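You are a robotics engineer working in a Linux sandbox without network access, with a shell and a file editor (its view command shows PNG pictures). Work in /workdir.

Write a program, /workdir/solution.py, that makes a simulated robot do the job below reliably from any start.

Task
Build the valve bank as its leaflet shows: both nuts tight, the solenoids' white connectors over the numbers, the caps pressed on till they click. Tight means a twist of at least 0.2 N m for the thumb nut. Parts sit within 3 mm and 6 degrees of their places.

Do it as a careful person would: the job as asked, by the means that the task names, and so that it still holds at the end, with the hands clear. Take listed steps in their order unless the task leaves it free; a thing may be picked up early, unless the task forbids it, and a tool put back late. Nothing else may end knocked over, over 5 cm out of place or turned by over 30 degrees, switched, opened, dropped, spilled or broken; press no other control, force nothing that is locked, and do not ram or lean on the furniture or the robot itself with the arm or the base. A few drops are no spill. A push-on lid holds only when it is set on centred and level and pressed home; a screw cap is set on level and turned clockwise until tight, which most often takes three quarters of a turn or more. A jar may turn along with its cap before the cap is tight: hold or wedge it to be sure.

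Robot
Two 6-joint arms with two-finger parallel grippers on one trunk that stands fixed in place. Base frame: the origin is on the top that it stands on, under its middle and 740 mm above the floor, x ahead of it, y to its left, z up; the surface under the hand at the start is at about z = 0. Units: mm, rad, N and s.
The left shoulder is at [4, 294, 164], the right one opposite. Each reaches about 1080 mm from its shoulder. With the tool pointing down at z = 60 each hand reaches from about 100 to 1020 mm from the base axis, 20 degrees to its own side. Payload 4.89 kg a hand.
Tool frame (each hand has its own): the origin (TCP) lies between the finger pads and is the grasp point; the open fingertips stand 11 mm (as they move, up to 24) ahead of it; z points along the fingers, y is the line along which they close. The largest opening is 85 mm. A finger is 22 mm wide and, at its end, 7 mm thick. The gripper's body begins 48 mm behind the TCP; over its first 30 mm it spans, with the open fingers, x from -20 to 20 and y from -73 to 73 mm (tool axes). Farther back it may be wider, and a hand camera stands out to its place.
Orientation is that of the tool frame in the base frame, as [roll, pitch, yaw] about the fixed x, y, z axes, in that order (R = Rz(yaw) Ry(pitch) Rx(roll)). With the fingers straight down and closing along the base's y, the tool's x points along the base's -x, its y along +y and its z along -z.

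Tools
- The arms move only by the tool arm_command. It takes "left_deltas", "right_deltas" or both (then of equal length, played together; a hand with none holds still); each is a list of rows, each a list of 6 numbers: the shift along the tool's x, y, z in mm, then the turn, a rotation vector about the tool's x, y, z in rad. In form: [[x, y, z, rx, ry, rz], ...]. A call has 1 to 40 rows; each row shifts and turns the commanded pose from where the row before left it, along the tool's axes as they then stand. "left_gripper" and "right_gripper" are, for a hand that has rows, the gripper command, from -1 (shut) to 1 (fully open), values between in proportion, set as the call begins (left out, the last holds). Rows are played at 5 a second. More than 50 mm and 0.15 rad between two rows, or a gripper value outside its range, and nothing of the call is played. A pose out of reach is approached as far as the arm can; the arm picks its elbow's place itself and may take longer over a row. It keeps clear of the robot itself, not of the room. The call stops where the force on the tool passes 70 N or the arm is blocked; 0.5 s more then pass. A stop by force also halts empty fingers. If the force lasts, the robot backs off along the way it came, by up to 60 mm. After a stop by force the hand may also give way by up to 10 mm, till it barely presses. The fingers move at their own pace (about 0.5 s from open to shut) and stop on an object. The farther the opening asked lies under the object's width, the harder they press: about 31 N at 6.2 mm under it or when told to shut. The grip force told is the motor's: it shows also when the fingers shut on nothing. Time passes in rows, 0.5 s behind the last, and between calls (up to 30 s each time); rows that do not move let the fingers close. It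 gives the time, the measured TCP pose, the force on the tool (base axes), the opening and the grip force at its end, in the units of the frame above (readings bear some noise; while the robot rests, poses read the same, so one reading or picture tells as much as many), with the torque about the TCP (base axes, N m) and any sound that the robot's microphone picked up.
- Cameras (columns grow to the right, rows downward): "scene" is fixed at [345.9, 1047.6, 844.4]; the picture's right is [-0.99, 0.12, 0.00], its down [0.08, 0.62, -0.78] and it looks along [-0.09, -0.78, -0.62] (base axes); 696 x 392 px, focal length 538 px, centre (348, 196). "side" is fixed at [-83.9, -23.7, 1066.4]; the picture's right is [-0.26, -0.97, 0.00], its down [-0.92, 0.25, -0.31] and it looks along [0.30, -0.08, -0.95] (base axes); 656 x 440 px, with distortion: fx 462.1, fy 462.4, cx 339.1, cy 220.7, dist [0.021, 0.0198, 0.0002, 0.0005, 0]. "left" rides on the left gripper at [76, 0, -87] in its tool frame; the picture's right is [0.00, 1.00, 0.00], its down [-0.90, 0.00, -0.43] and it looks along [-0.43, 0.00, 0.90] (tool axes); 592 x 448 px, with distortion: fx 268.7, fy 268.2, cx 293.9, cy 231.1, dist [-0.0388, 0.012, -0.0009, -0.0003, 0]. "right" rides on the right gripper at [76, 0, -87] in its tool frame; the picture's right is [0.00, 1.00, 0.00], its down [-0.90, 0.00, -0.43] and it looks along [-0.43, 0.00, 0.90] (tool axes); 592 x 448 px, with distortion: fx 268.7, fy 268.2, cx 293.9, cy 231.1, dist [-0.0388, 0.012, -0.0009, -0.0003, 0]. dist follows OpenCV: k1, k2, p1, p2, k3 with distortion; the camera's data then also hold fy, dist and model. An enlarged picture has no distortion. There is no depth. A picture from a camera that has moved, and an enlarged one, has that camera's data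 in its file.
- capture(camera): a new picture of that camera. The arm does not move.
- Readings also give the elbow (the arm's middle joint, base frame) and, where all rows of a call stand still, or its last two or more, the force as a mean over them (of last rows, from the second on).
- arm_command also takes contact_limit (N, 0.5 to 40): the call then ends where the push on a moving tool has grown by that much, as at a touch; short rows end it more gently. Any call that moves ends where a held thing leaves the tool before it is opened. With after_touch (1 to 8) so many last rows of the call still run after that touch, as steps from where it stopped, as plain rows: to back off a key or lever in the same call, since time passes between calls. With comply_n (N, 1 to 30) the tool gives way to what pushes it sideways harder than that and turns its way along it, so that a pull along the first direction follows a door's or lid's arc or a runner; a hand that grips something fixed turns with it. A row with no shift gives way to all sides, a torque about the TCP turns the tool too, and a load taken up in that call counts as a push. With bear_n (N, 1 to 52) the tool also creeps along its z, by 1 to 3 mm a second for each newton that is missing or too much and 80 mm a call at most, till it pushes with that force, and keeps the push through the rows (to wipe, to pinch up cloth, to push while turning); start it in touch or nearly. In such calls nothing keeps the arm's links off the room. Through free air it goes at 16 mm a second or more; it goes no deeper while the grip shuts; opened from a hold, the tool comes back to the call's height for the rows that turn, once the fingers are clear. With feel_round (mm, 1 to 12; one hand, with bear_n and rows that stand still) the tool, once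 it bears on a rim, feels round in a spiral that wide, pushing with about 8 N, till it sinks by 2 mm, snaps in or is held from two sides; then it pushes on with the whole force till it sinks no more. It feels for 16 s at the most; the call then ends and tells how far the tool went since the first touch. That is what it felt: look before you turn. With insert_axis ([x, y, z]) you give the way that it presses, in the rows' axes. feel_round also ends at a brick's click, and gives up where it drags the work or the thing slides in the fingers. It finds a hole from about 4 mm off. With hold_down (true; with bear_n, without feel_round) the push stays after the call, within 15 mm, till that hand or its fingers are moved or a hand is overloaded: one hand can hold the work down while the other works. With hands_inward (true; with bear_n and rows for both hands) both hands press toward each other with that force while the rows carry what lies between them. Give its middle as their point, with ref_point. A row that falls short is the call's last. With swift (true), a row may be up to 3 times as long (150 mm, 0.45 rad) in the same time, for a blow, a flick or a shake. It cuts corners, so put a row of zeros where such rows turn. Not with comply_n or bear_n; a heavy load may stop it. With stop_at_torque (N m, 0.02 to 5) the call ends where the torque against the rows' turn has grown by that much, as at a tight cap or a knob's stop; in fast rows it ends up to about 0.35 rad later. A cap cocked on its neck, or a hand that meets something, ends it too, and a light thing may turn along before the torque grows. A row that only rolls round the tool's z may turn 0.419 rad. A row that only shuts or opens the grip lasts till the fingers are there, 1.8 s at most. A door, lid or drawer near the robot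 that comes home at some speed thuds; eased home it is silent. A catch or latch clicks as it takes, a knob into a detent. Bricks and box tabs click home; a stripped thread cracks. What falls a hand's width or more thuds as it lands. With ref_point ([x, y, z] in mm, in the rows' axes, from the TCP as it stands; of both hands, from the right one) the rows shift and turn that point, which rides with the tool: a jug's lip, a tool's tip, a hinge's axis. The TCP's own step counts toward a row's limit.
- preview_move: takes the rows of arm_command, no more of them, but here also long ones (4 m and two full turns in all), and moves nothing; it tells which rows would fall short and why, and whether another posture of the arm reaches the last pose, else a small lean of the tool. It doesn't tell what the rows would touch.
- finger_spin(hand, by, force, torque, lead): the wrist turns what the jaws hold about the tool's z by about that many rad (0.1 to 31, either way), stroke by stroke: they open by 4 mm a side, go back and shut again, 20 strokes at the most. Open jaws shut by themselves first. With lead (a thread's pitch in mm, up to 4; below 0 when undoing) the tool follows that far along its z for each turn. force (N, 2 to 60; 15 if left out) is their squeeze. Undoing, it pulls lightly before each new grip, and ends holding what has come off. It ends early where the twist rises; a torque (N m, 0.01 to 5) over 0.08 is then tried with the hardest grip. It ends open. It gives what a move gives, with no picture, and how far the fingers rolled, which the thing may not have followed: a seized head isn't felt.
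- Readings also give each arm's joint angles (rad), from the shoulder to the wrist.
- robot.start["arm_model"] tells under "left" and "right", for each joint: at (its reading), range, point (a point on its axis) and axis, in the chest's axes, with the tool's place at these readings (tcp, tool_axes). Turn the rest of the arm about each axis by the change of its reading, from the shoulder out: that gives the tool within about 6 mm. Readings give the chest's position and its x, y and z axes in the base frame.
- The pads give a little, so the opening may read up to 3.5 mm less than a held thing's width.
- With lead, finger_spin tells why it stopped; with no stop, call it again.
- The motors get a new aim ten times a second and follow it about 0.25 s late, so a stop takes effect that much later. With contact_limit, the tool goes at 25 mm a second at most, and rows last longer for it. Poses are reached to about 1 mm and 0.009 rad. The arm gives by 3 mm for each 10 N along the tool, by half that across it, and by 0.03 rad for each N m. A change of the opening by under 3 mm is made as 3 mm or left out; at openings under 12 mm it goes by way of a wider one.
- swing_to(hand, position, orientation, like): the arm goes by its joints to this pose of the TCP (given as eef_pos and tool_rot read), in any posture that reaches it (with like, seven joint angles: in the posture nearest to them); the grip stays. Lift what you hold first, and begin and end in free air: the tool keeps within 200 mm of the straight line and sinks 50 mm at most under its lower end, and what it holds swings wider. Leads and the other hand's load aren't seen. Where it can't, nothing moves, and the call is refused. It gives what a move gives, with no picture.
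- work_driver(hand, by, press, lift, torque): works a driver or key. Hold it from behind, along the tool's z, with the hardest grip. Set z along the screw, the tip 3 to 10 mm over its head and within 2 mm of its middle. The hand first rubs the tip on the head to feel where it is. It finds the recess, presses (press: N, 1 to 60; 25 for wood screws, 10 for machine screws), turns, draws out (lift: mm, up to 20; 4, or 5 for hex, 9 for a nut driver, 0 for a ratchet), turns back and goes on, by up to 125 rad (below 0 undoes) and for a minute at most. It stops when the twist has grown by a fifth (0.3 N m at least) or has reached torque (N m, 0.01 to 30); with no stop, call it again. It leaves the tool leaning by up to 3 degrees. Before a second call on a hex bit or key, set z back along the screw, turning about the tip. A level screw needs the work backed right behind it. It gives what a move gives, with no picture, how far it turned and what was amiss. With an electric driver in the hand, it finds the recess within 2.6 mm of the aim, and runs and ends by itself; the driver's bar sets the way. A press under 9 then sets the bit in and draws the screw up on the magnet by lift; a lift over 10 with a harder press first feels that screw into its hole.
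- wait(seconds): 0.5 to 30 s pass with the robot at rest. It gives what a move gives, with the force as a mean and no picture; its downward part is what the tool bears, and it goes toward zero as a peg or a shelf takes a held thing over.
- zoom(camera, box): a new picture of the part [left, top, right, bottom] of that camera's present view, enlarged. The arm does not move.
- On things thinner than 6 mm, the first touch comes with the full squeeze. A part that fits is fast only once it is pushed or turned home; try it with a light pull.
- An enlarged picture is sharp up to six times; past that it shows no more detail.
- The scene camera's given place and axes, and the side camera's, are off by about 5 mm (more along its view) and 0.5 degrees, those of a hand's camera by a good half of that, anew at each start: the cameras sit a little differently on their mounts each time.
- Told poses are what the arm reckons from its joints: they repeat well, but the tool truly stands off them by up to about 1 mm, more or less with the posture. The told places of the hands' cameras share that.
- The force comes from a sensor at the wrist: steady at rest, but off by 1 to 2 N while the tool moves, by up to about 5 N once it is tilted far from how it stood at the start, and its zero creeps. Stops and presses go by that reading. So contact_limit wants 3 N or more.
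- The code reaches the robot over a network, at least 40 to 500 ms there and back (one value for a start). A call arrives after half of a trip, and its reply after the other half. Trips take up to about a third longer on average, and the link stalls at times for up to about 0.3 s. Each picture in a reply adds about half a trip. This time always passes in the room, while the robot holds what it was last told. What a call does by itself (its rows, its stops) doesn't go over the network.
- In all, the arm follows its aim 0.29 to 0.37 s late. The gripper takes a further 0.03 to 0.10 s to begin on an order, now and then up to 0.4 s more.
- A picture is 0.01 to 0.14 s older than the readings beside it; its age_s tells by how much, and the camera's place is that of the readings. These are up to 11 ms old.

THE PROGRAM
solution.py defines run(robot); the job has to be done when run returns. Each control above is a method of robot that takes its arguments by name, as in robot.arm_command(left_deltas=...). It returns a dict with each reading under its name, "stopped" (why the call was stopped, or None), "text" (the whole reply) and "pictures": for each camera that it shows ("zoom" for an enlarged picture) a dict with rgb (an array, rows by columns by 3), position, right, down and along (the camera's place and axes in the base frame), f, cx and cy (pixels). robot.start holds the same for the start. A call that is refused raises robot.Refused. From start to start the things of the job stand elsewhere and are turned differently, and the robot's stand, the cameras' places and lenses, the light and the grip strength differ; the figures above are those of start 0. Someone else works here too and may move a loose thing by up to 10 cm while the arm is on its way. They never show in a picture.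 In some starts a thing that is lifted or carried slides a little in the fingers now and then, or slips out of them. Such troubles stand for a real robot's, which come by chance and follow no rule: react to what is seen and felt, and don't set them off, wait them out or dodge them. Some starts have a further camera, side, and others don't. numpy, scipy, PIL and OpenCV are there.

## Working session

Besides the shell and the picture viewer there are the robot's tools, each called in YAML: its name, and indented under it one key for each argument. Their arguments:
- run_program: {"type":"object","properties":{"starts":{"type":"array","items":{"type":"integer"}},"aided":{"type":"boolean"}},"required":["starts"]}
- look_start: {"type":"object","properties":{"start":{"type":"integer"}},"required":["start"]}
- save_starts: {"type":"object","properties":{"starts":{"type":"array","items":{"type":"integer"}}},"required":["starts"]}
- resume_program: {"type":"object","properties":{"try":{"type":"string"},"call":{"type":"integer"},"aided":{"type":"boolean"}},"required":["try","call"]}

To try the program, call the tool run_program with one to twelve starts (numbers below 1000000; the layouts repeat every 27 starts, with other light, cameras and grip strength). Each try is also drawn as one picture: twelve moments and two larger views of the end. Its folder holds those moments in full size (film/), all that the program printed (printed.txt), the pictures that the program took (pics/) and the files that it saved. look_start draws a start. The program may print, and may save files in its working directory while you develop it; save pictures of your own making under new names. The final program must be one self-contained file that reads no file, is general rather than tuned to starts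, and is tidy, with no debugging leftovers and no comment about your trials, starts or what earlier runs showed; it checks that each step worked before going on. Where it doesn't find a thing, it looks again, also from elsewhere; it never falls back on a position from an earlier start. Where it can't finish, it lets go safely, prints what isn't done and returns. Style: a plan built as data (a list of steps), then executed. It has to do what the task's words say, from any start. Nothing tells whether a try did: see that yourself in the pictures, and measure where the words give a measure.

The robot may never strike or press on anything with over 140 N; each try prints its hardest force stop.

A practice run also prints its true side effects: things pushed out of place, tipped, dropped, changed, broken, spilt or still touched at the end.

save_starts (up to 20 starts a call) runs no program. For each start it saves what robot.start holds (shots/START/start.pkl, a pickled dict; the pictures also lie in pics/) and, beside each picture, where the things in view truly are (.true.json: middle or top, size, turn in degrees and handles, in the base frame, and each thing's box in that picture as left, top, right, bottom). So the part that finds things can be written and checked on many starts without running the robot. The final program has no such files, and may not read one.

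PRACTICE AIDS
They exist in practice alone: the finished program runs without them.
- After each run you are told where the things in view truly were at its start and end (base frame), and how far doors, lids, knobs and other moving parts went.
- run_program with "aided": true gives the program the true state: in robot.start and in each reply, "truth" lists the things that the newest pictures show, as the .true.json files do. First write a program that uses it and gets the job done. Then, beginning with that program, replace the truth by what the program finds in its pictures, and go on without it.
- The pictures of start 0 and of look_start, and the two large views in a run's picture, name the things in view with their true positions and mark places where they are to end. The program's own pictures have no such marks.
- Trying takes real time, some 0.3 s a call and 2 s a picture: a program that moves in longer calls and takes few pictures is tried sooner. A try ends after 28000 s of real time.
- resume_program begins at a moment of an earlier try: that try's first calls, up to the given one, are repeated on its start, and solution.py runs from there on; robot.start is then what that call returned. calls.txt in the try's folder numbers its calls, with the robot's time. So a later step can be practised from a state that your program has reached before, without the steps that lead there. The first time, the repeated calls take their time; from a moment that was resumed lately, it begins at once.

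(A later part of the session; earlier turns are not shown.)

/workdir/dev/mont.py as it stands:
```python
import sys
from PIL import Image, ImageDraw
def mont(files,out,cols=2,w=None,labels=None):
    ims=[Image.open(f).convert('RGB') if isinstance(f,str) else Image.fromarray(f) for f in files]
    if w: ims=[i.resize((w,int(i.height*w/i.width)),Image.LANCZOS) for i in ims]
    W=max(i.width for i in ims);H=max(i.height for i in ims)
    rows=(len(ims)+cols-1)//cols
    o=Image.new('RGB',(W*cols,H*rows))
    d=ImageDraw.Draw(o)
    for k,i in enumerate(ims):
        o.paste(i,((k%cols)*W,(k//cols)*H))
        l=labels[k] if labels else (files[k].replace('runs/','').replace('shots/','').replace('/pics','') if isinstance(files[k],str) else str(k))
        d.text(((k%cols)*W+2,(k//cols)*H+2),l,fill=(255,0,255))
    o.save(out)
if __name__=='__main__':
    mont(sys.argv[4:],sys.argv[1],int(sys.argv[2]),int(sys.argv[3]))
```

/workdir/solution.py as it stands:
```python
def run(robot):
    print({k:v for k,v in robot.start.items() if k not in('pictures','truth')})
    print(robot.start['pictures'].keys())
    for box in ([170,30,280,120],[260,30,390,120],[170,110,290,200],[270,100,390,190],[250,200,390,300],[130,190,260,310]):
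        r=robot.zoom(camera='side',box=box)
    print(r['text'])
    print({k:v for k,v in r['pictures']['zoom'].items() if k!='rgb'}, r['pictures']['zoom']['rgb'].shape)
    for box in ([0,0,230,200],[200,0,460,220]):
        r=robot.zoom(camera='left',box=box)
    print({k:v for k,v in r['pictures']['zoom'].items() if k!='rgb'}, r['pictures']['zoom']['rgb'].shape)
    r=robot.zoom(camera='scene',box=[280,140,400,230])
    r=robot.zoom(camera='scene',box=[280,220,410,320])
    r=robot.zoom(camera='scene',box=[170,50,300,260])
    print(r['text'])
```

View /workdir/tmp/a.png

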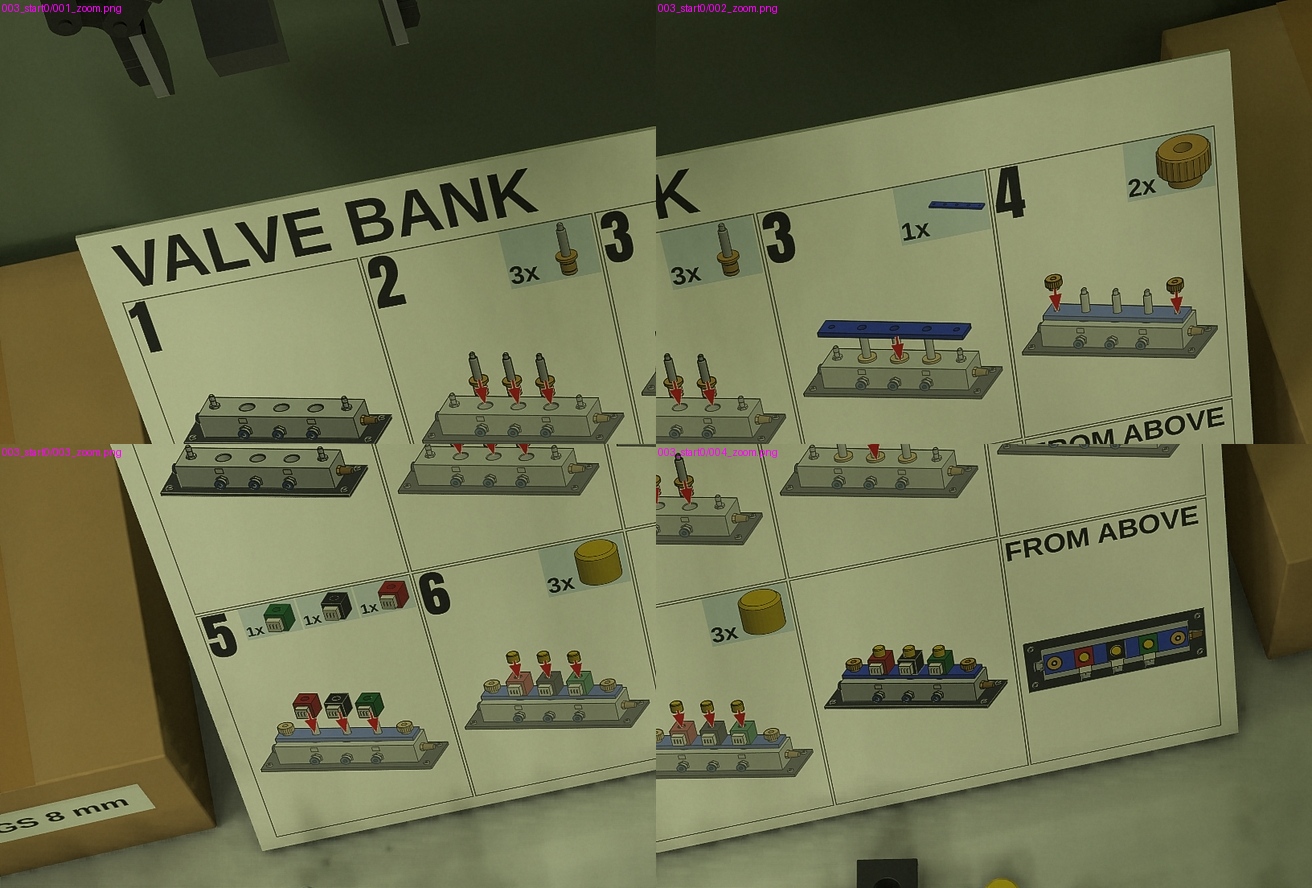

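View /workdir/tmp/b.png

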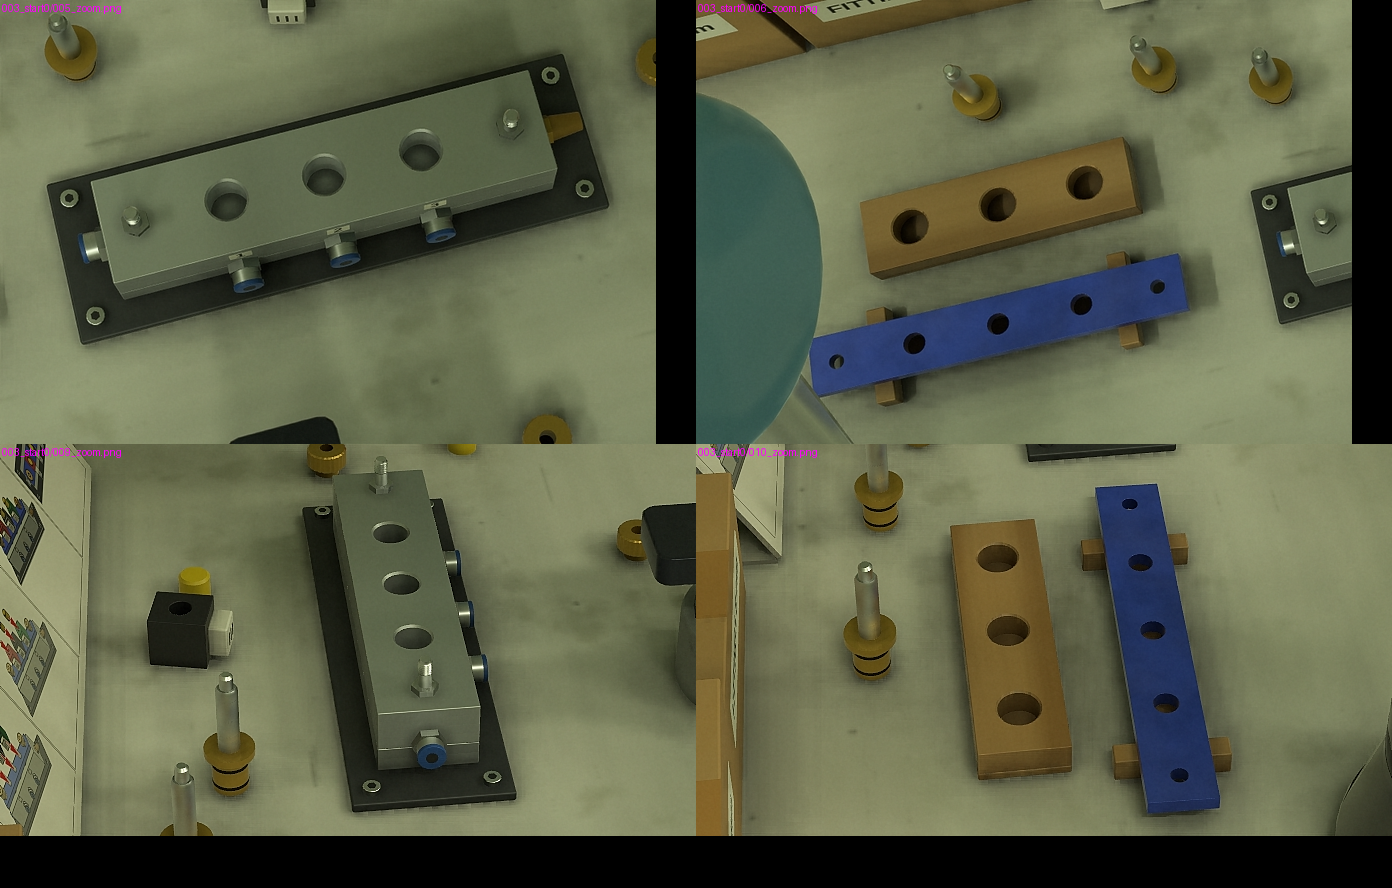

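```bash
cd /workdir; ls shots/*/pics/000_side.png | wc -l; python3 dev/mont.py tmp/a.png 3 0 $(for i in 1 2 3 4 5 6 7 8 9; do echo shots/$i/pics/000_scene.png; done); python3 dev/mont.py tmp/b.png 3 0 $(for i in 1 2 3 4 5 6 7 8 9 10 11 12; do ls shots/$i/pics/000_side.png 2>/dev/null; done | head -9)
python3 - <<'EOF'
import pickle,json,numpy as np
for i in range(40):
    d=pickle.load(open(f'shots/{i}/start.pkl','rb'))
    print(i,list(d['pictures']),d['left_eef_pos'],d['right_eef_pos'],d['left_tool_rot'],d['chest position'], d['pictures']['scene']['position'],d['pictures']['scene']['rgb'].shape[:2],d['pictures']['left']['rgb'].shape[:2],d['pictures']['left']['f'])
EOF
```

```text
40
0 ['scene', 'right', 'left', 'side'] [558.8, 51.2, 342.2] [403.3, -390.3, 353.1] [-3.142, 0.0, -3.14] [-0.0, -0.1, 164.1] [ 345.9 1047.6  844.4] (392, 696) (448, 592) 268.7
1 ['scene', 'right', 'left', 'side'] [531.3, 179.5, 326.9] [531.7, -179.1, 313.4] [-3.141, 0.0, 3.142] [-0.1, 0.1, 164.0] [269.  490.9 903.1] (392, 696) (448, 592) 268.7
2 ['scene', 'right', 'left', 'side'] [510.5, 231.8, 329.9] [534.0, -171.8, 344.0] [-3.141, 0.002, 3.142] [-0.0, 0.0, 163.9] [506.6 728.1 682.4] (392, 696) (448, 592) 268.7
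3 ['scene', 'right', 'left', 'side'] [505.4, 243.5, 352.4] [558.9, -294.8, 347.2] [-3.142, 0.0, 3.141] [-0.2, 0.1, 164.0] [-151.5  296.7  967.9] (392, 696) (448, 592) 268.7
4 ['scene', 'right', 'left', 'side'] [606.0, 199.3, 321.7] [582.0, -262.1, 320.3] [3.141, 0.002, 3.14] [0.2, 0.0, 164.0] [-93.2  -2.3 843. ] (392, 696) (448, 592) 268.7
5 ['scene', 'right', 'left', 'side'] [642.6, 78.0, 267.2] [303.4, -599.9, 331.0] [-3.142, 0.0, 3.141] [-0.1, -0.0, 164.0] [-99.   -0.9 837.8] (392, 696) (448, 592) 268.7
6 ['scene', 'right', 'left', 'side'] [556.6, 70.7, 361.2] [445.7, -455.4, 266.4] [3.142, 0.0, -3.14] [-0.1, -0.2, 164.1] [-427.9  553.4 1094.5] (392, 696) (448, 592) 268.7
7 ['scene', 'right', 'left', 'side'] [638.6, 321.8, 297.0] [594.7, -176.1, 336.3] [-3.142, 0.0, 3.141] [0.1, 0.3, 164.0] [363.  798.1 718.9] (392, 696) (448, 592) 268.7
8 ['scene', 'right', 'left', 'side'] [477.5, 294.9, 282.8] [533.7, -172.8, 296.4] [3.142, 0.0, -3.141] [0.0, -0.1, 164.0] [ 320.3  -10.4 1134.4] (392, 696) (448, 592) 268.7
9 ['scene', 'right', 'left', 'side'] [568.5, 320.9, 338.0] [648.9, -299.6, 271.6] [3.141, 0.0, -3.14] [0.0, 0.1, 164.0] [-99.4  -3.1 837.5] (392, 696) (448, 592) 268.7
10 ['scene', 'right', 'left', 'side'] [360.5, 144.9, 371.5] [653.5, -282.2, 272.1] [3.142, 0.0, 3.142] [0.0, 0.2, 164.1] [539.5 626.7 767.3] (392, 696) (448, 592) 268.7
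11 ['scene', 'right', 'left', 'side'] [593.3, 316.7, 348.3] [521.2, -207.9, 362.9] [3.141, 0.0, 3.142] [0.1, 0.1, 164.1] [624.  729.4 672. ] (392, 696) (448, 592) 268.7
12 ['scene', 'right', 'left', 'side'] [518.5, 214.5, 271.1] [446.7, -160.9, 275.3] [-3.141, 0.0, 3.141] [-0.1, 0.1, 164.1] [208.5 757.6 749.1] (392, 696) (448, 592) 268.7
13 ['scene', 'right', 'left', 'side'] [569.2, 266.4, 288.2] [522.7, -203.4, 337.0] [-3.14, 0.0, -3.138] [0.1, -0.1, 163.8] [343.2 754.4 728.6] (392, 696) (448, 592) 268.7
14 ['scene', 'right', 'left', 'side'] [546.1, 127.2, 357.7] [513.3, -282.1, 272.1] [-3.141, 0.0, 3.141] [-0.2, -0.0, 163.9] [480.5 715.1 636.5] (392, 696) (448, 592) 268.7
15 ['scene', 'right', 'left', 'side'] [488.1, 277.0, 368.3] [539.9, -151.5, 295.0] [-3.141, 0.0, -3.142] [-0.0, 0.0, 164.0] [-104.3    9.7  834.4] (392, 696) (448, 592) 268.7
16 ['scene', 'right', 'left', 'side'] [620.3, 187.0, 314.8] [184.3, -618.5, 358.0] [-3.141, 0.0, 3.142] [0.0, -0.2, 164.0] [-99.6 -13.6 838.5] (392, 696) (448, 592) 268.7
17 ['scene', 'right', 'left', 'side'] [578.4, 317.4, 352.8] [508.2, -238.1, 359.4] [3.142, 0.0, -3.142] [-0.1, -0.1, 164.1] [-99.4  -5.7 836. ] (392, 696) (448, 592) 268.7
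18 ['scene', 'right', 'left', 'side'] [532.9, 175.6, 292.0] [526.7, -194.2, 290.4] [-3.141, 0.0, 3.142] [-0.0, -0.1, 164.0] [348.3 802.  714.2] (392, 696) (448, 592) 268.7
19 ['scene', 'right', 'left', 'side'] [639.3, 351.7, 269.5] [510.4, -232.3, 295.1] [-3.141, -0.002, 3.141] [0.3, 0.0, 164.1] [-99.6 -12.9 838.4] (392, 696) (448, 592) 268.7
20 ['scene', 'right', 'left', 'side'] [578.4, 346.3, 272.6] [555.1, -80.9, 332.0] [3.142, 0.0, 3.142] [-0.1, -0.0, 163.9] [-300.9  467.5  847.2] (392, 696) (448, 592) 268.7
21 ['scene', 'right', 'left', 'side'] [607.2, 77.6, 278.7] [311.5, -576.2, 362.8] [-3.141, 0.0, 3.141] [0.1, 0.0, 164.0] [ 371.5  -43.7 1131.1] (392, 696) (448, 592) 268.7
22 ['scene', 'right', 'left', 'side'] [556.2, 73.3, 287.6] [496.7, -373.3, 366.5] [-3.141, 0.002, 3.138] [0.1, 0.1, 164.0] [ 214.1  761.1 1170.5] (392, 696) (448, 592) 268.7
23 ['scene', 'right', 'left', 'side'] [560.8, 4.4, 353.2] [523.0, -416.5, 297.7] [3.141, 0.0, -3.142] [-0.0, -0.1, 163.9] [ 294.3   -1.7 1194.9] (392, 696) (448, 592) 268.7
24 ['scene', 'right', 'left', 'side'] [639.3, 103.1, 265.8] [275.3, -604.3, 351.2] [-3.141, 0.0, -3.141] [-0.1, 0.0, 163.8] [471.7 378.9 947. ] (392, 696) (448, 592) 268.7
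25 ['scene', 'right', 'left', 'side'] [572.8, 239.0, 350.0] [504.5, -245.7, 277.9] [-3.142, 0.0, -3.142] [0.1, -0.0, 163.8] [  7.3 757.1 554. ] (392, 696) (448, 592) 268.7
26 ['scene', 'right', 'left', 'side'] [493.5, 266.3, 303.8] [547.4, -122.0, 286.5] [-3.142, -0.002, -3.14] [0.0, -0.2, 164.0] [126.1 763.5 751.6] (392, 696) (448, 592) 268.7
27 ['scene', 'right', 'left', 'side'] [554.6, 83.7, 366.4] [401.1, -392.0, 326.6] [-3.141, 0.0, -3.142] [-0.1, -0.2, 164.0] [-1.035e+02 -7.000e-01  8.344e+02] (392, 696) (448, 592) 268.7
28 ['scene', 'right', 'left', 'side'] [621.4, 276.0, 307.7] [521.5, -206.4, 270.3] [3.14, 0.002, -3.14] [-0.1, -0.0, 164.0] [397.2 777.3 661.1] (392, 696) (448, 592) 268.7
29 ['scene', 'right', 'left', 'side'] [512.3, 318.0, 372.9] [535.8, -165.3, 323.0] [-3.141, 0.002, -3.141] [-0.1, 0.0, 164.1] [ 609.2  599.9 1257.8] (392, 696) (448, 592) 268.7
30 ['scene', 'right', 'left', 'side'] [653.6, 294.1, 270.5] [528.3, -188.4, 323.2] [3.142, 0.0, 3.141] [-0.0, 0.0, 163.9] [-100.7  -15.5  835.4] (392, 696) (448, 592) 268.7
31 ['scene', 'right', 'left', 'side'] [539.3, 151.3, 346.7] [630.8, -321.5, 281.0] [-3.14, 0.002, -3.141] [0.1, -0.1, 164.1] [-101.1    1.2  836.2] (392, 696) (448, 592) 268.7
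32 ['scene', 'right', 'left', 'side'] [586.4, 118.7, 306.1] [288.1, -593.3, 271.6] [-3.141, 0.0, 3.142] [0.0, 0.1, 164.1] [-101.3  -16.9  837.9] (392, 696) (448, 592) 268.7
33 ['scene', 'right', 'left', 'side'] [555.9, 75.6, 336.5] [282.2, -609.8, 293.0] [-3.141, 0.0, 3.141] [-0.0, -0.0, 164.0] [-98.9  -6.3 838.2] (392, 696) (448, 592) 268.7
34 ['scene', 'right', 'left', 'side'] [520.2, 208.1, 318.8] [540.3, -149.1, 295.6] [3.141, 0.0, 3.14] [-0.1, -0.1, 164.0] [487.6 749.6 696.1] (392, 696) (448, 592) 268.7
35 ['scene', 'right', 'left', 'side'] [537.6, 292.1, 265.5] [548.5, -118.3, 285.3] [-3.141, 0.0, -3.142] [-0.1, 0.2, 163.8] [316.5 783.5 659.2] (392, 696) (448, 592) 268.7
36 ['scene', 'right', 'left', 'side'] [635.6, 344.5, 315.3] [543.1, -140.4, 296.7] [3.141, 0.0, 3.14] [0.1, -0.1, 164.0] [-99.   -6.7 838.1] (392, 696) (448, 592) 268.7
37 ['scene', 'right', 'left', 'side'] [346.2, 176.3, 333.8] [653.3, -282.3, 271.1] [3.141, 0.0, 3.141] [-0.1, -0.2, 164.1] [ 19.6 714.6 661.5] (392, 696) (448, 592) 268.7
38 ['scene', 'right', 'left', 'side'] [533.7, 173.2, 269.0] [575.3, -281.6, 264.5] [3.142, 0.0, -3.142] [-0.1, 0.1, 164.0] [218.  767.2 736.1] (392, 696) (448, 592) 268.7
39 ['scene', 'right', 'left', 'side'] [532.4, 177.5, 293.7] [578.8, -289.6, 340.5] [-3.141, 0.0, 3.141] [-0.0, -0.0, 164.1] [-100.9   -2.9  836.3] (392, 696) (448, 592) 268.7
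```

View /workdir/tmp/a.png

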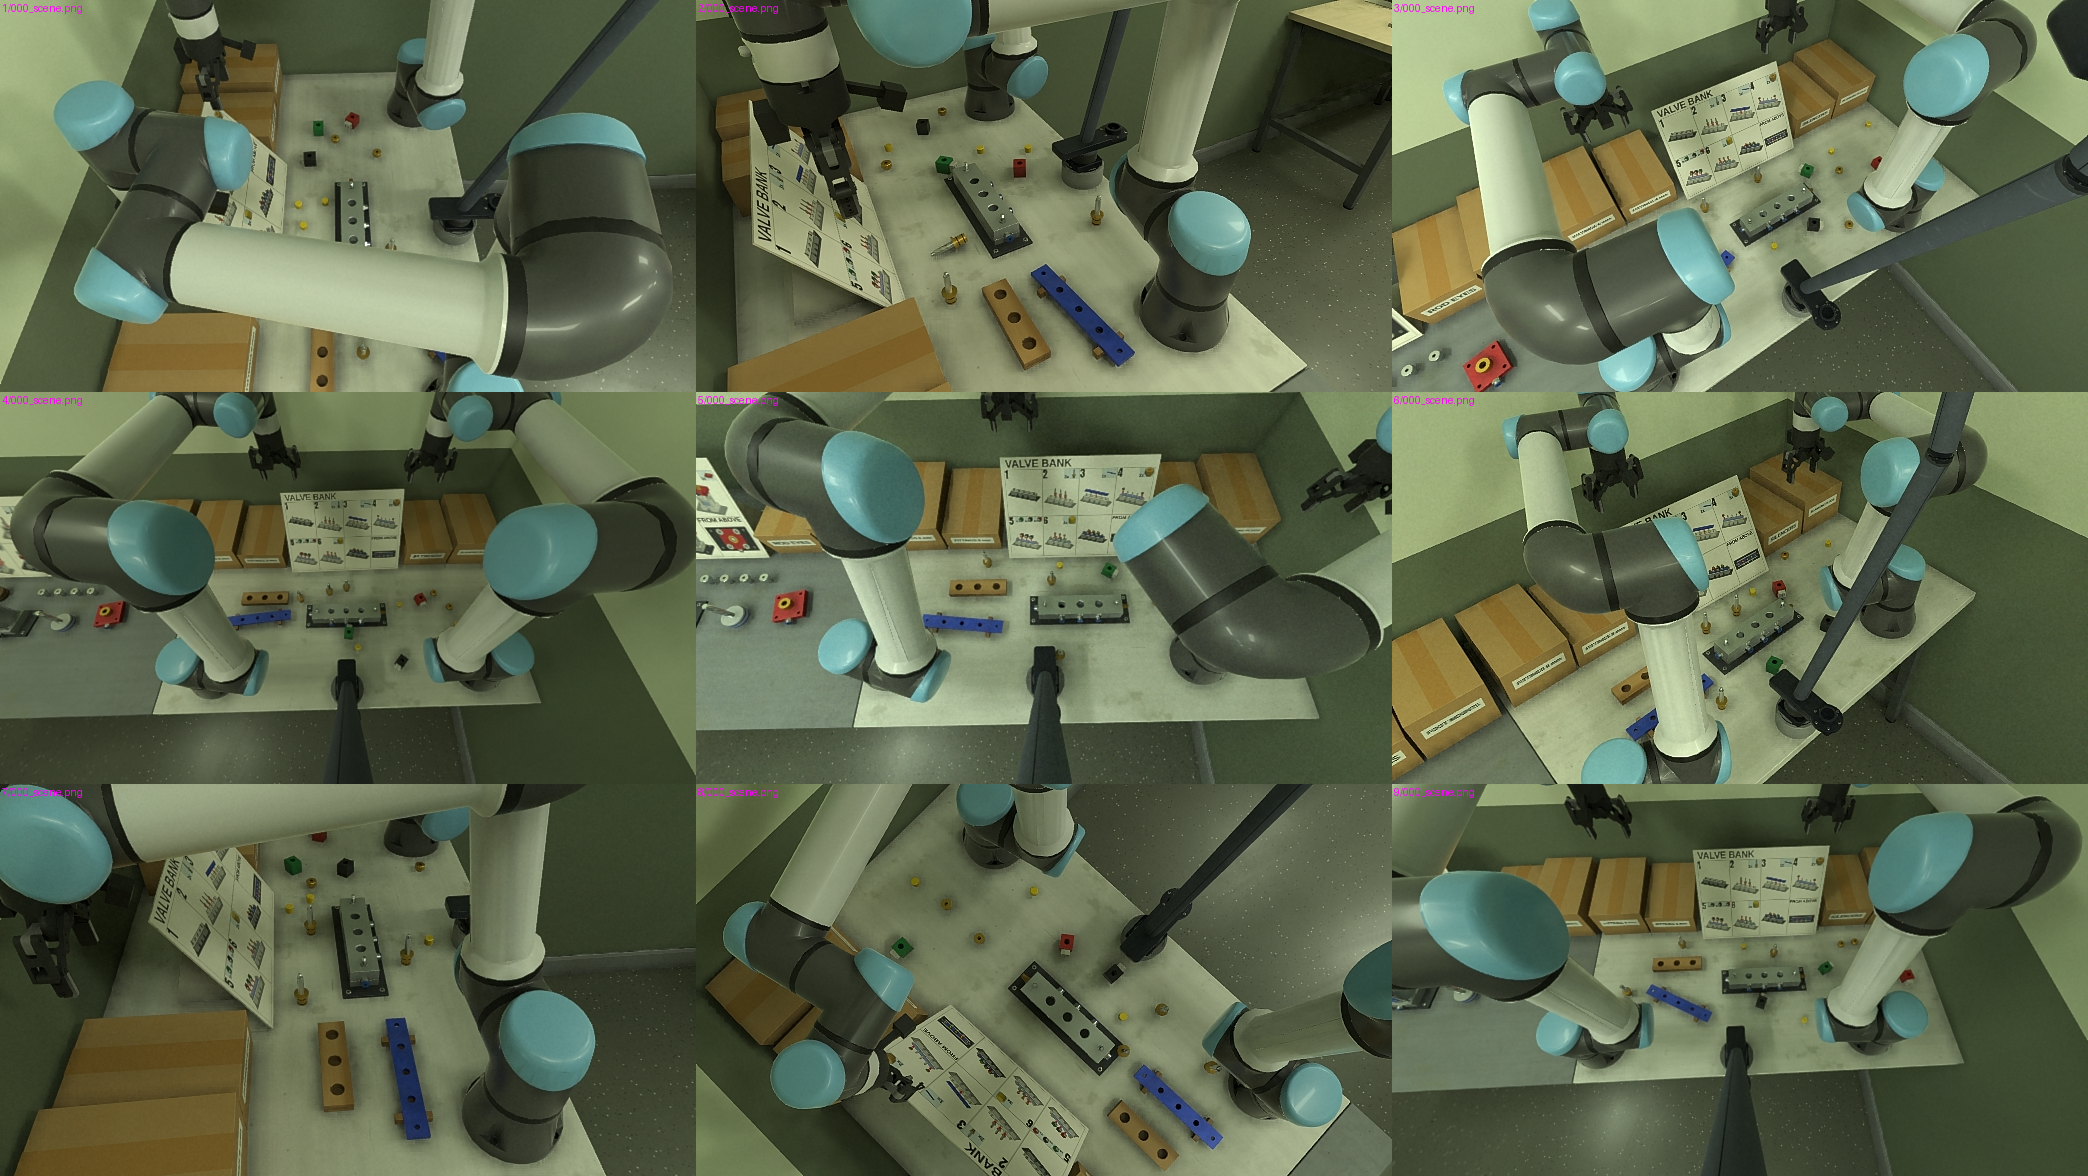

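View /workdir/tmp/b.png

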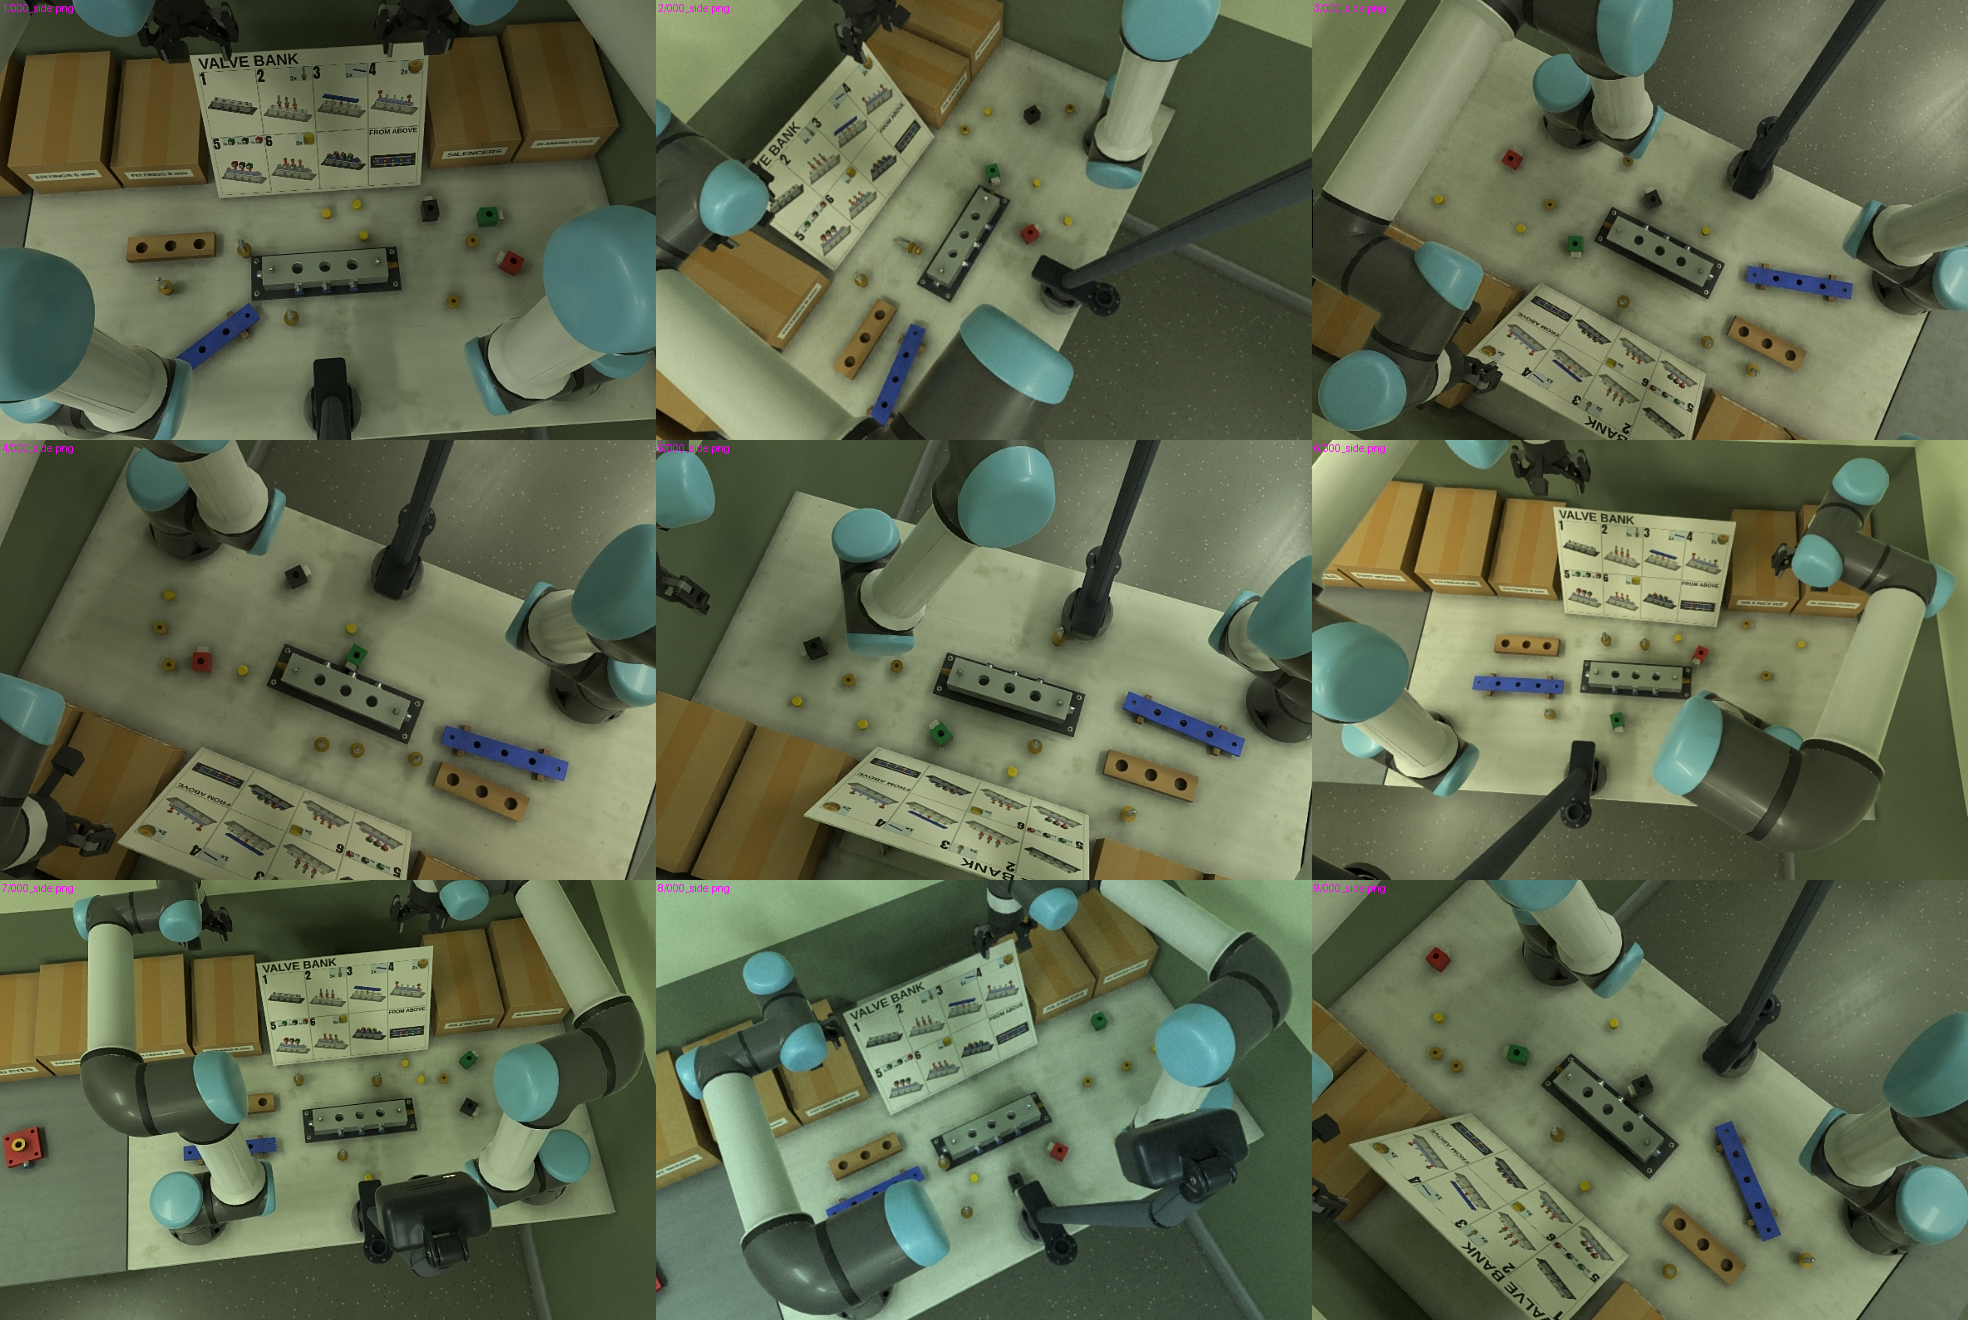

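```bash
cd /workdir; cat > dev/truth.py <<'EOF'
import json,glob
def truth(i):
    out=[];seen=set()
    for f in sorted(glob.glob(f'/workdir/shots/{i}/pics/*.true.json')):
        for t in json.load(open(f))['things']:
            k=(t['name'],tuple(t['centre']))
            if k not in seen: seen.add(k); out.append(t)
    return out
EOF
python3 - <<'EOF'
import sys; sys.path.insert(0,'dev')
from truth import truth
ab={'valve cartridge':'V','clamp bar':'BAR','red solenoid':'R','black solenoid':'K','green solenoid':'G','thumb nut':'N','solenoid cap':'C','valve bank leaflet':'L'}
names=set()
for i in range(30):
    s=f'{i}: '
    for t in truth(i):
        names.add((t['name'],tuple(t['size']),t['tilt']))
        if t['name'] in ab:
            s+=f"{ab[t['name']]}({t['centre'][0]:.0f},{t['centre'][1]:.0f}"+(f",y{t['yaw']:.0f}" if ab[t['name']] in ('BAR','R','K','G','L') else '')+(f",T{t['tilt']},z{t['centre'][2]},y{t['yaw']}" if t['tilt'] else '')+") "
    print(s)
for n in sorted(names):print(n)
EOF
python3 -c "import matplotlib; print(matplotlib.__version__)"; python3 -c "import cv2,scipy,numpy; print(cv2.__version__,scipy.__version__,numpy.__version__)"; pip list 2>/dev/null | head -50
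```

```text
0: V(312,61) V(350,248) V(339,133) BAR(200,259,y-91) R(163,-322,y-3) K(326,-61,y-104) G(361,-431,y-128) N(47,-130) N(228,-246) C(137,-264) C(322,-118) C(13,-76) L(485,-53,y-92) 
1: V(306,152) V(164,65) V(241,301) BAR(120,229,y-55) R(247,-360,y145) K(373,-222,y93) G(344,-342,y-1) N(177,-242) N(296,-298) C(378,-14) C(324,-84) C(394,-77) L(528,-3,y-90) 
2: V(61,153) V(405,198) V(366,76,T101,z11.0,y134.0) BAR(223,337,y-82) R(123,-92,y-27) K(271,-392,y-27) G(277,-182,y-135) N(196,-455) N(406,-264) C(174,-219) C(382,-344) C(62,-163) L(569,-5,y-91) 
3: V(392,192) V(384,79) V(389,-124) BAR(174,204,y-73) R(213,-501,y-93) K(151,-174,y-39) G(329,-276,y117) N(271,-374) N(98,-262) C(164,-30) C(349,-408) C(375,-607) L(537,-103,y-91) 
4: V(346,58) V(319,164) V(361,-6) BAR(245,311,y-84) R(300,-278,y-69) K(77,-174,y-130) G(188,-11,y82) N(333,-333) N(275,-380) C(209,-394) C(135,-40) C(290,-200) L(543,-1,y-89) 
5: V(359,173) V(68,-41) V(293,-24) BAR(163,234,y-96) R(181,-387,y111) K(239,-505,y41) G(321,-206,y-32) N(277,-413) N(220,-333) C(347,-494) C(350,-52) C(351,-355) L(478,-103,y-90) 
6: V(143,107) V(352,-15) V(347,-119) BAR(216,200,y-89) R(325,-265,y-114) K(148,-276,y20) G(134,-66,y-71) N(285,-441) N(427,-389) C(379,-536) C(377,-207) L(519,-103,y-92) 
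7: V(159,52) V(377,142) V(350,-61) BAR(212,332,y-91) R(313,-465,y65) K(249,-293,y-38) G(386,-316,y33) N(340,-238) N(63,-285) C(100,-6) C(396,-145) C(346,-179) L(528,-3,y-90) 
8: V(222,139) V(94,140) V(113,306) BAR(228,310,y-89) R(134,-118,y125) K(102,6,y-95) G(403,-388,y86) N(260,-275) N(255,-387) C(164,88) C(267,-481) C(91,-262) L(504,-3,y-88) 
9: V(226,357) V(352,-147) V(404,181) BAR(180,184,y-118) R(235,-596,y-83) K(175,-91,y66) G(287,-326,y27) N(381,-399) N(389,-451) C(390,-42) C(332,-504) C(105,-223) L(528,-103,y-90) 
10: V(397,261) V(362,177) V(63,291) BAR(241,271,y-96) R(361,-121,y-130) K(119,-70,y-170) G(241,-430,y-54) N(288,-342) N(350,-272) C(120,-7) C(216,-192) C(169,-493) L(528,-3,y-90) 
11: V(371,108) V(84,203) V(424,280) BAR(249,341,y-89) R(325,-237,y-78) K(234,-212,y147) G(220,-460,y-13) N(325,-450) N(43,-197) C(78,17) C(302,-291) C(387,-341) L(528,-3,y-90) 
12: V(326,106) V(363,302) V(14,234) BAR(202,336,y-89) R(101,-15,y90) K(113,75,y-75) G(355,-260,y-141) N(300,-39) N(260,-369) C(94,-269) C(131,-313) C(206,-252) L(485,43,y-91) 
13: V(413,422) V(388,22) V(426,278) BAR(189,221,y-119) R(267,-381,y-111) K(311,-303,y160) G(314,-190,y-121) N(90,-244) N(303,-458) C(433,-287) C(339,34) C(163,-229) L(528,-3,y-90) 
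14: V(344,143) V(254,160) V(91,282) BAR(169,260,y-80) R(188,-328,y112) K(47,83,y94) G(253,-185,y144) N(4,-112) N(214,-389) C(310,-409) C(292,35) C(341,-220) L(478,-3,y-90) 
15: V(106,236) V(354,168) V(128,56) BAR(227,325,y-89) R(74,-168,y-75) K(85,-14,y-2) G(369,-71,y178) N(189,-356) N(343,-175) C(290,-403) C(154,-174) C(273,-294) L(523,-3,y-92) 
16: V(334,-40) V(93,154) V(434,184) BAR(236,196,y-90) R(246,-592,y2) K(367,-368,y-43) G(196,-374,y-44) N(303,-318) N(241,-435) C(326,63) C(360,-477) C(352,-139) L(531,-105,y-92) 
17: V(405,148) V(162,-63) V(311,-94) BAR(247,228,y-82) R(331,-299,y-79) K(190,-493,y62) G(71,-88,y-162) N(250,-454) N(337,-571) C(380,-179) C(179,-266) C(81,-282) L(519,-100,y-91) 
18: V(398,214) V(331,39) V(224,469) BAR(180,313,y-100) R(189,-231,y53) K(152,27,y-53) G(264,-423,y-6) N(242,-338) N(329,-378) C(364,-148) C(111,-124) C(352,-247) L(533,0,y-90) 
19: V(347,132) V(138,65) V(183,156) BAR(256,277,y-89) R(225,-536,y-74) K(360,-59,y79) G(374,-462,y-22) N(149,-278) N(112,-141) C(397,67) C(194,-409) C(265,-395) L(528,-3,y-90) 
20: V(98,214) V(345,67) V(335,-76) BAR(233,301,y-92) R(274,-353,y128) K(25,-279,y24) G(108,-93,y176) N(387,-368) N(346,-214) C(296,-208) C(178,-217) C(391,-38) L(522,-6,y-88) 
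21: V(399,157) V(248,120,T101,z11.0,y18.0) V(356,-8) BAR(192,231,y-118) R(308,-476,y-174) K(356,-84,y-117) G(402,-460,y-7) N(170,-500) N(350,-215) C(101,-87) C(413,-347) C(227,-521) L(528,-103,y-90) 
22: V(71,166) V(407,291) V(342,118) BAR(240,219,y-90) R(393,-272,y3) K(362,-162,y-86) G(375,-370,y-111) N(246,-430) C(431,-331) C(370,10) C(199,-262) L(532,-58,y-90) 
23: V(427,166) V(377,-3) V(259,345) BAR(105,182,y-126) R(436,-571,y-174) K(352,-77,y-54) G(408,-377,y-41) N(328,-478) N(224,-513) C(434,-502) C(360,-241) C(297,-326) L(528,-103,y-90) 
24: V(341,19) V(297,-51) V(397,1) BAR(183,171,y-87) R(204,-402,y-20) K(270,-377,y-48) G(363,-90,y124) N(167,-489) N(141,-145) C(403,-522) C(97,-91) C(260,-489) L(528,-103,y-90) 
25: V(376,45,T101,z11.0,y46.0) V(118,23) V(153,79) BAR(229,268,y-96) R(325,-503,y147) K(320,-303,y-114) G(420,-380,y-59) N(327,-244) N(339,-390) C(374,14) C(390,-154) C(80,-188) L(528,-53,y-90) 
26: V(419,275) V(93,68) V(389,13) BAR(250,326,y-87) R(339,-150,y10) K(369,-458,y147) G(193,-278,y49) N(272,-267) N(304,-343) C(154,-127) C(368,-317) C(169,-199) L(534,-2,y-88) 
27: V(312,61) V(350,248) V(339,133) BAR(200,259,y-91) R(163,-322,y-3) K(326,-61,y-104) G(361,-431,y-128) N(47,-130) N(228,-246) C(137,-264) C(322,-118) C(13,-76) L(485,-53,y-92) 
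28: V(306,152) V(164,65) V(241,301) BAR(120,229,y-55) R(247,-360,y145) K(373,-222,y93) G(344,-342,y-1) N(177,-242) N(296,-298) C(378,-14) C(324,-84) C(394,-77) L(528,-3,y-90) 
29: V(61,153) V(405,198) V(366,76,T101,z11.0,y134.0) BAR(223,337,y-82) R(123,-92,y-27) K(271,-392,y-27) G(277,-182,y-135) N(196,-455) N(406,-264) C(174,-219) C(382,-344) C(62,-163) L(569,-5,y-91) 
('black solenoid', (30.0, 46.0, 32.0), 0)
('cartridge rack', (170.0, 48.0, 20.0), 0)
('clamp bar', (232.0, 36.0, 8.0), 0)
('green solenoid', (30.0, 46.0, 32.0), 0)
('red solenoid', (30.0, 46.0, 32.0), 0)
('solenoid cap', (19.0, 19.0, 16.0), 0)
('stock carton', (170.0, 260.0, 90.0), 0)
('stock carton', (170.0, 260.0, 100.0), 0)
('stock carton', (170.0, 260.0, 120.0), 0)
('stock carton', (170.0, 260.0, 130.0), 0)
('thumb nut', (25.0, 25.0, 18.0), 0)
('valve bank leaflet', (420.0, 193.0, 265.0), 0)
('valve cartridge', (28.0, 28.0, 77.0), 0)
('valve cartridge', (28.0, 28.0, 77.0), 101)
4.12.0 1.16.1 2.3.5Traceback (most recent call last):
  File "<string>", line 1, in <module>
    import matplotlib; print(matplotlib.__version__)
    ^^^^^^^^^^^^^^^^^
ModuleNotFoundError: No module named 'matplotlib'
```

```bash
cd /workdir; cat > dev/lib0.py <<'EOF'
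import numpy as np, time
from scipy.spatial.transform import Rotation as Rot
def down(yaw=0.0, tilt=0.0):
    return Rot.from_euler('z',yaw).as_matrix()@np.diag([-1.,1,-1])@Rot.from_euler('y',tilt).as_matrix()
class H:
    def __init__(s,robot):
        s.r=robot; s.last=robot.start
    def pose(s,h):
        return np.array(s.last[h+'_eef_pos'],float), Rot.from_euler('xyz',s.last[h+'_tool_rot']).as_matrix()
    def rows(s,h,p,R,step=45,ang=0.14,frm=None):
        p0,R0=frm or s.pose(h); p=np.array(p,float)
        rv=Rot.from_matrix(R0.T@R).as_rotvec()
        n=max(1,int(np.ceil(max(np.linalg.norm(p-p0)/step,np.linalg.norm(rv)/ang))))
        out=[]
        for i in range(n):
            Ri=R0@Rot.from_rotvec(rv*i/n).as_matrix()
            out.append([float(v) for v in list(Ri.T@(p-p0)/n)+list(rv/n)])
        return out
    def go(s,h,p,R=None,grip=None,step=45,ang=0.14,**kw):
        if R is None: R=s.pose(h)[1]
        rows=s.rows(h,p,R,step,ang)
        a={h+'_deltas':rows}
        if grip is not None: a[h+'_gripper']=grip
        t=time.time()
        s.last=s.r.arm_command(**a,**kw)
        p1,R1=s.pose(h)
        print('go',h,np.round(p,1),'->',p1,'rot err',np.round(Rot.from_matrix(R.T@R1).as_rotvec(),3),'F',s.last[h+'_wrist_force'],'w',s.last[h+'_width'],'stop',s.last['stopped'],'t',s.last['t'],'real %.1f'%(time.time()-t),list(s.last.get('pictures',{})))
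        return s.last
EOF
cat > dev/mk.sh <<'EOF'
#!/bin/bash
cat "$@" > /workdir/solution.py
EOF
chmod +x dev/mk.sh
cat > tmp/e.py <<'EOF'
import os
def run(robot):
    print(os.getcwd(), os.path.exists('/workdir/dev/lib0.py'), os.cpu_count())
    h=H(robot)
    r=h.go('left',[300,200,340],down())
    print(r['text']); print(r.keys())
    h.go('left',[260,-20,250],down())
    t=time.time(); r=robot.capture(camera='left'); print(time.time()-t, r['text'], r.keys())
    t=time.time(); r=robot.zoom(camera='left',box=[150,20,450,250]); print(time.time()-t, r['text'], r.keys())
    h.go('left',[200,0,250],down(np.pi/2))
    r=robot.capture(camera='left')
    h.go('left',[200,0,250],down(np.pi*0.9))
    r=robot.capture(camera='left')
    r=robot.preview_move(left_deltas=h.rows('left',[0,0,20],down(np.pi*0.9)))
    print(r)
    r=robot.preview_move(right_deltas=h.rows('right',[63,291,60],down(0)))
    print(r)
    r=robot.preview_move(right_deltas=h.rows('right',[167,-489,20],down(0)))
    print(r)
    r=robot.capture(camera='scene')
    r=robot.capture(camera='side')
EOF
dev/mk.sh dev/lib0.py tmp/e.py
```

```text
(no output)
```

run_program:
  starts: [0]

```text
start 0: the program ran to its end; ended at 12 s after 13 calls; force stops 0; side effects: none; picture: runs/004_start0/film.png
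truly, at the start (base frame, mm): valve cartridge middle [312.0, 61.0, 39.0], turned -15.0 degrees; valve cartridge middle [350.0, 248.0, 39.0], turned -160.0 degrees; valve cartridge middle [339.0, 133.0, 39.0], turned 61.0 degrees; clamp bar middle [200.0, 259.0, 18.0], turned -91.0 degrees; red solenoid middle [163.0, -322.0, 16.0], turned -3.0 degrees; black solenoid middle [326.0, -61.0, 16.0], turned -104.0 degrees; green solenoid middle [361.0, -431.0, 16.0], turned -128.0 degrees; thumb nut middle [47.0, -130.0, 9.0], turned -53.0 degrees; thumb nut middle [228.0, -246.0, 9.0], turned -14.0 degrees; solenoid cap middle [137.0, -264.0, 8.0], turned 153.0 degrees; solenoid cap middle [322.0, -118.0, 8.0], turned -91.0 degrees; solenoid cap middle [13.0, -76.0, 8.0], turned -72.0 degrees; valve bank leaflet middle [485.0, -53.0, 133.0], turned -92.0 degrees; stock carton middle [549.0, -370.0, 50.0], turned -89.0 degrees; stock carton middle [549.0, -550.0, 65.0], turned -90.0 degrees; stock carton middle [549.0, 264.0, 45.0], turned -91.0 degrees
truly, at the end (base frame, mm): valve cartridge middle [312.0, 61.0, 39.0], turned -15.0 degrees; valve cartridge middle [350.0, 248.0, 39.0], turned -160.0 degrees; valve cartridge middle [339.0, 133.0, 39.0], turned 61.0 degrees; clamp bar middle [200.0, 259.0, 18.0], turned -91.0 degrees; red solenoid middle [163.0, -322.0, 16.0], turned -3.0 degrees; black solenoid middle [326.0, -61.0, 16.0], turned -104.0 degrees; green solenoid middle [361.0, -431.0, 16.0], turned -128.0 degrees; thumb nut middle [47.0, -130.0, 9.0], turned -53.0 degrees; thumb nut middle [228.0, -246.0, 9.0], turned -14.0 degrees; solenoid cap middle [137.0, -264.0, 8.0], turned 153.0 degrees; solenoid cap middle [322.0, -118.0, 8.0], turned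 -91.0 degrees; solenoid cap middle [13.0, -76.0, 8.0], turned -72.0 degrees; valve bank leaflet middle [485.0, -53.0, 133.0], turned -92.0 degrees; stock carton middle [549.0, -370.0, 50.0], turned -89.0 degrees; cartridge rack middle [277.0, 247.0, 10.0], turned -90.0 degrees; bar rest middle [200.0, 259.0, 7.0], turned -91.0 degrees
314]
right_elbow: [-101.9, -360.0, 551.9]
left joints allow a turn about the tool's z of: [3.316, -2.618]
chest position: [-0.1, -0.1, 164.1]
chest axes: [[1.0, 0.0001, 0.0], [-0.0001, 1.0, 0.0], [0.0, 0.0, 1.0]]
dict_keys(['stopped', 'text', 't', 'left_eef_pos', 'left_tool_rot', 'left_wrist_force', 'left_ft_torque', 'left_width', 'left_grip_force', 'left_joint angles', 'left_elbow', 'right_eef_pos', 'right_tool_rot', 'right_wrist_force', 'right_ft_torque', 'right_width', 'right_grip_force', 'right_joint angles', 'right_elbow', "left joints allow a turn about the tool's z of", 'chest position', 'chest axes', 'pictures'])
go left [260 -20 250] -> [258.9 -20.7 250.6] rot err [-0.006  0.    -0.   ] F [0.3, 0.1, -0.6] w 85.2 stop None t 4.3 real 3.0 []
1.8801405429840088 taken dict_keys(['stopped', 'text', 'taken', 'pictures'])
1.738135814666748 1.91 times; it has an f, cx and cy of its own dict_keys(['stopped', 'text', '1.91 times; it has an f, cx and cy of its own', 'pictures'])
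go left [200   0 250] -> [200.7   0.6 248.9] rot err [0.002 0.003 0.005] F [0.6, 0.5, -0.2] w 85.2 stop None t 8.3 real 4.9 []
go left [200   0 250] -> [202.    1.8 249.8] rot err [-0.005 -0.002  0.698] F [0.0, 0.1, -0.6] w 85.2 stop None t 10.5 real 3.0 []
{'stopped': None, 'text': 'left hand would fall short: row 1, 2, 3, 4, 5, 6, 7 (row 1: joint 6 at its end (1 is at the shoulder); short by 42.0 mm and 0.105 rad; no clear posture reaches the last pose from here)', 'left hand would fall short': 'row 1, 2, 3, 4, 5, 6, 7 (row 1: joint 6 at its end (1 is at the shoulder); short by 42.0 mm and 0.105 rad; no clear posture reaches the last pose from here)', 'pictures': {}}
{'stopped': None, 'text': 'right hand would fall short: row 10, 11, 12, 13, 14, 15, 16, 17, 18, 19 (row 10: the arm would meet the other arm; short by 43.0 mm and 0.0 rad; no clear posture reaches the last pose from here)', 'right hand would fall short': 'row 10, 11, 12, 13, 14, 15, 16, 17, 18, 19 (row 10: the arm would meet the other arm; short by 43.0 mm and 0.0 rad; no clear posture reaches the last pose from here)', 'pictures': {}}
{'stopped': None, 'text': "right hand would fall short: row 7, 8, 9, 10 (row 7: the arm would meet the robot's body; short by 42.0 mm and 0.0 rad; no clear posture reaches the last pose from here)", 'right hand would fall short': "row 7, 8, 9, 10 (row 7: the arm would meet the robot's body; short by 42.0 mm and 0.0 rad; no clear posture reaches the last pose from here)", 'pictures': {}}
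```

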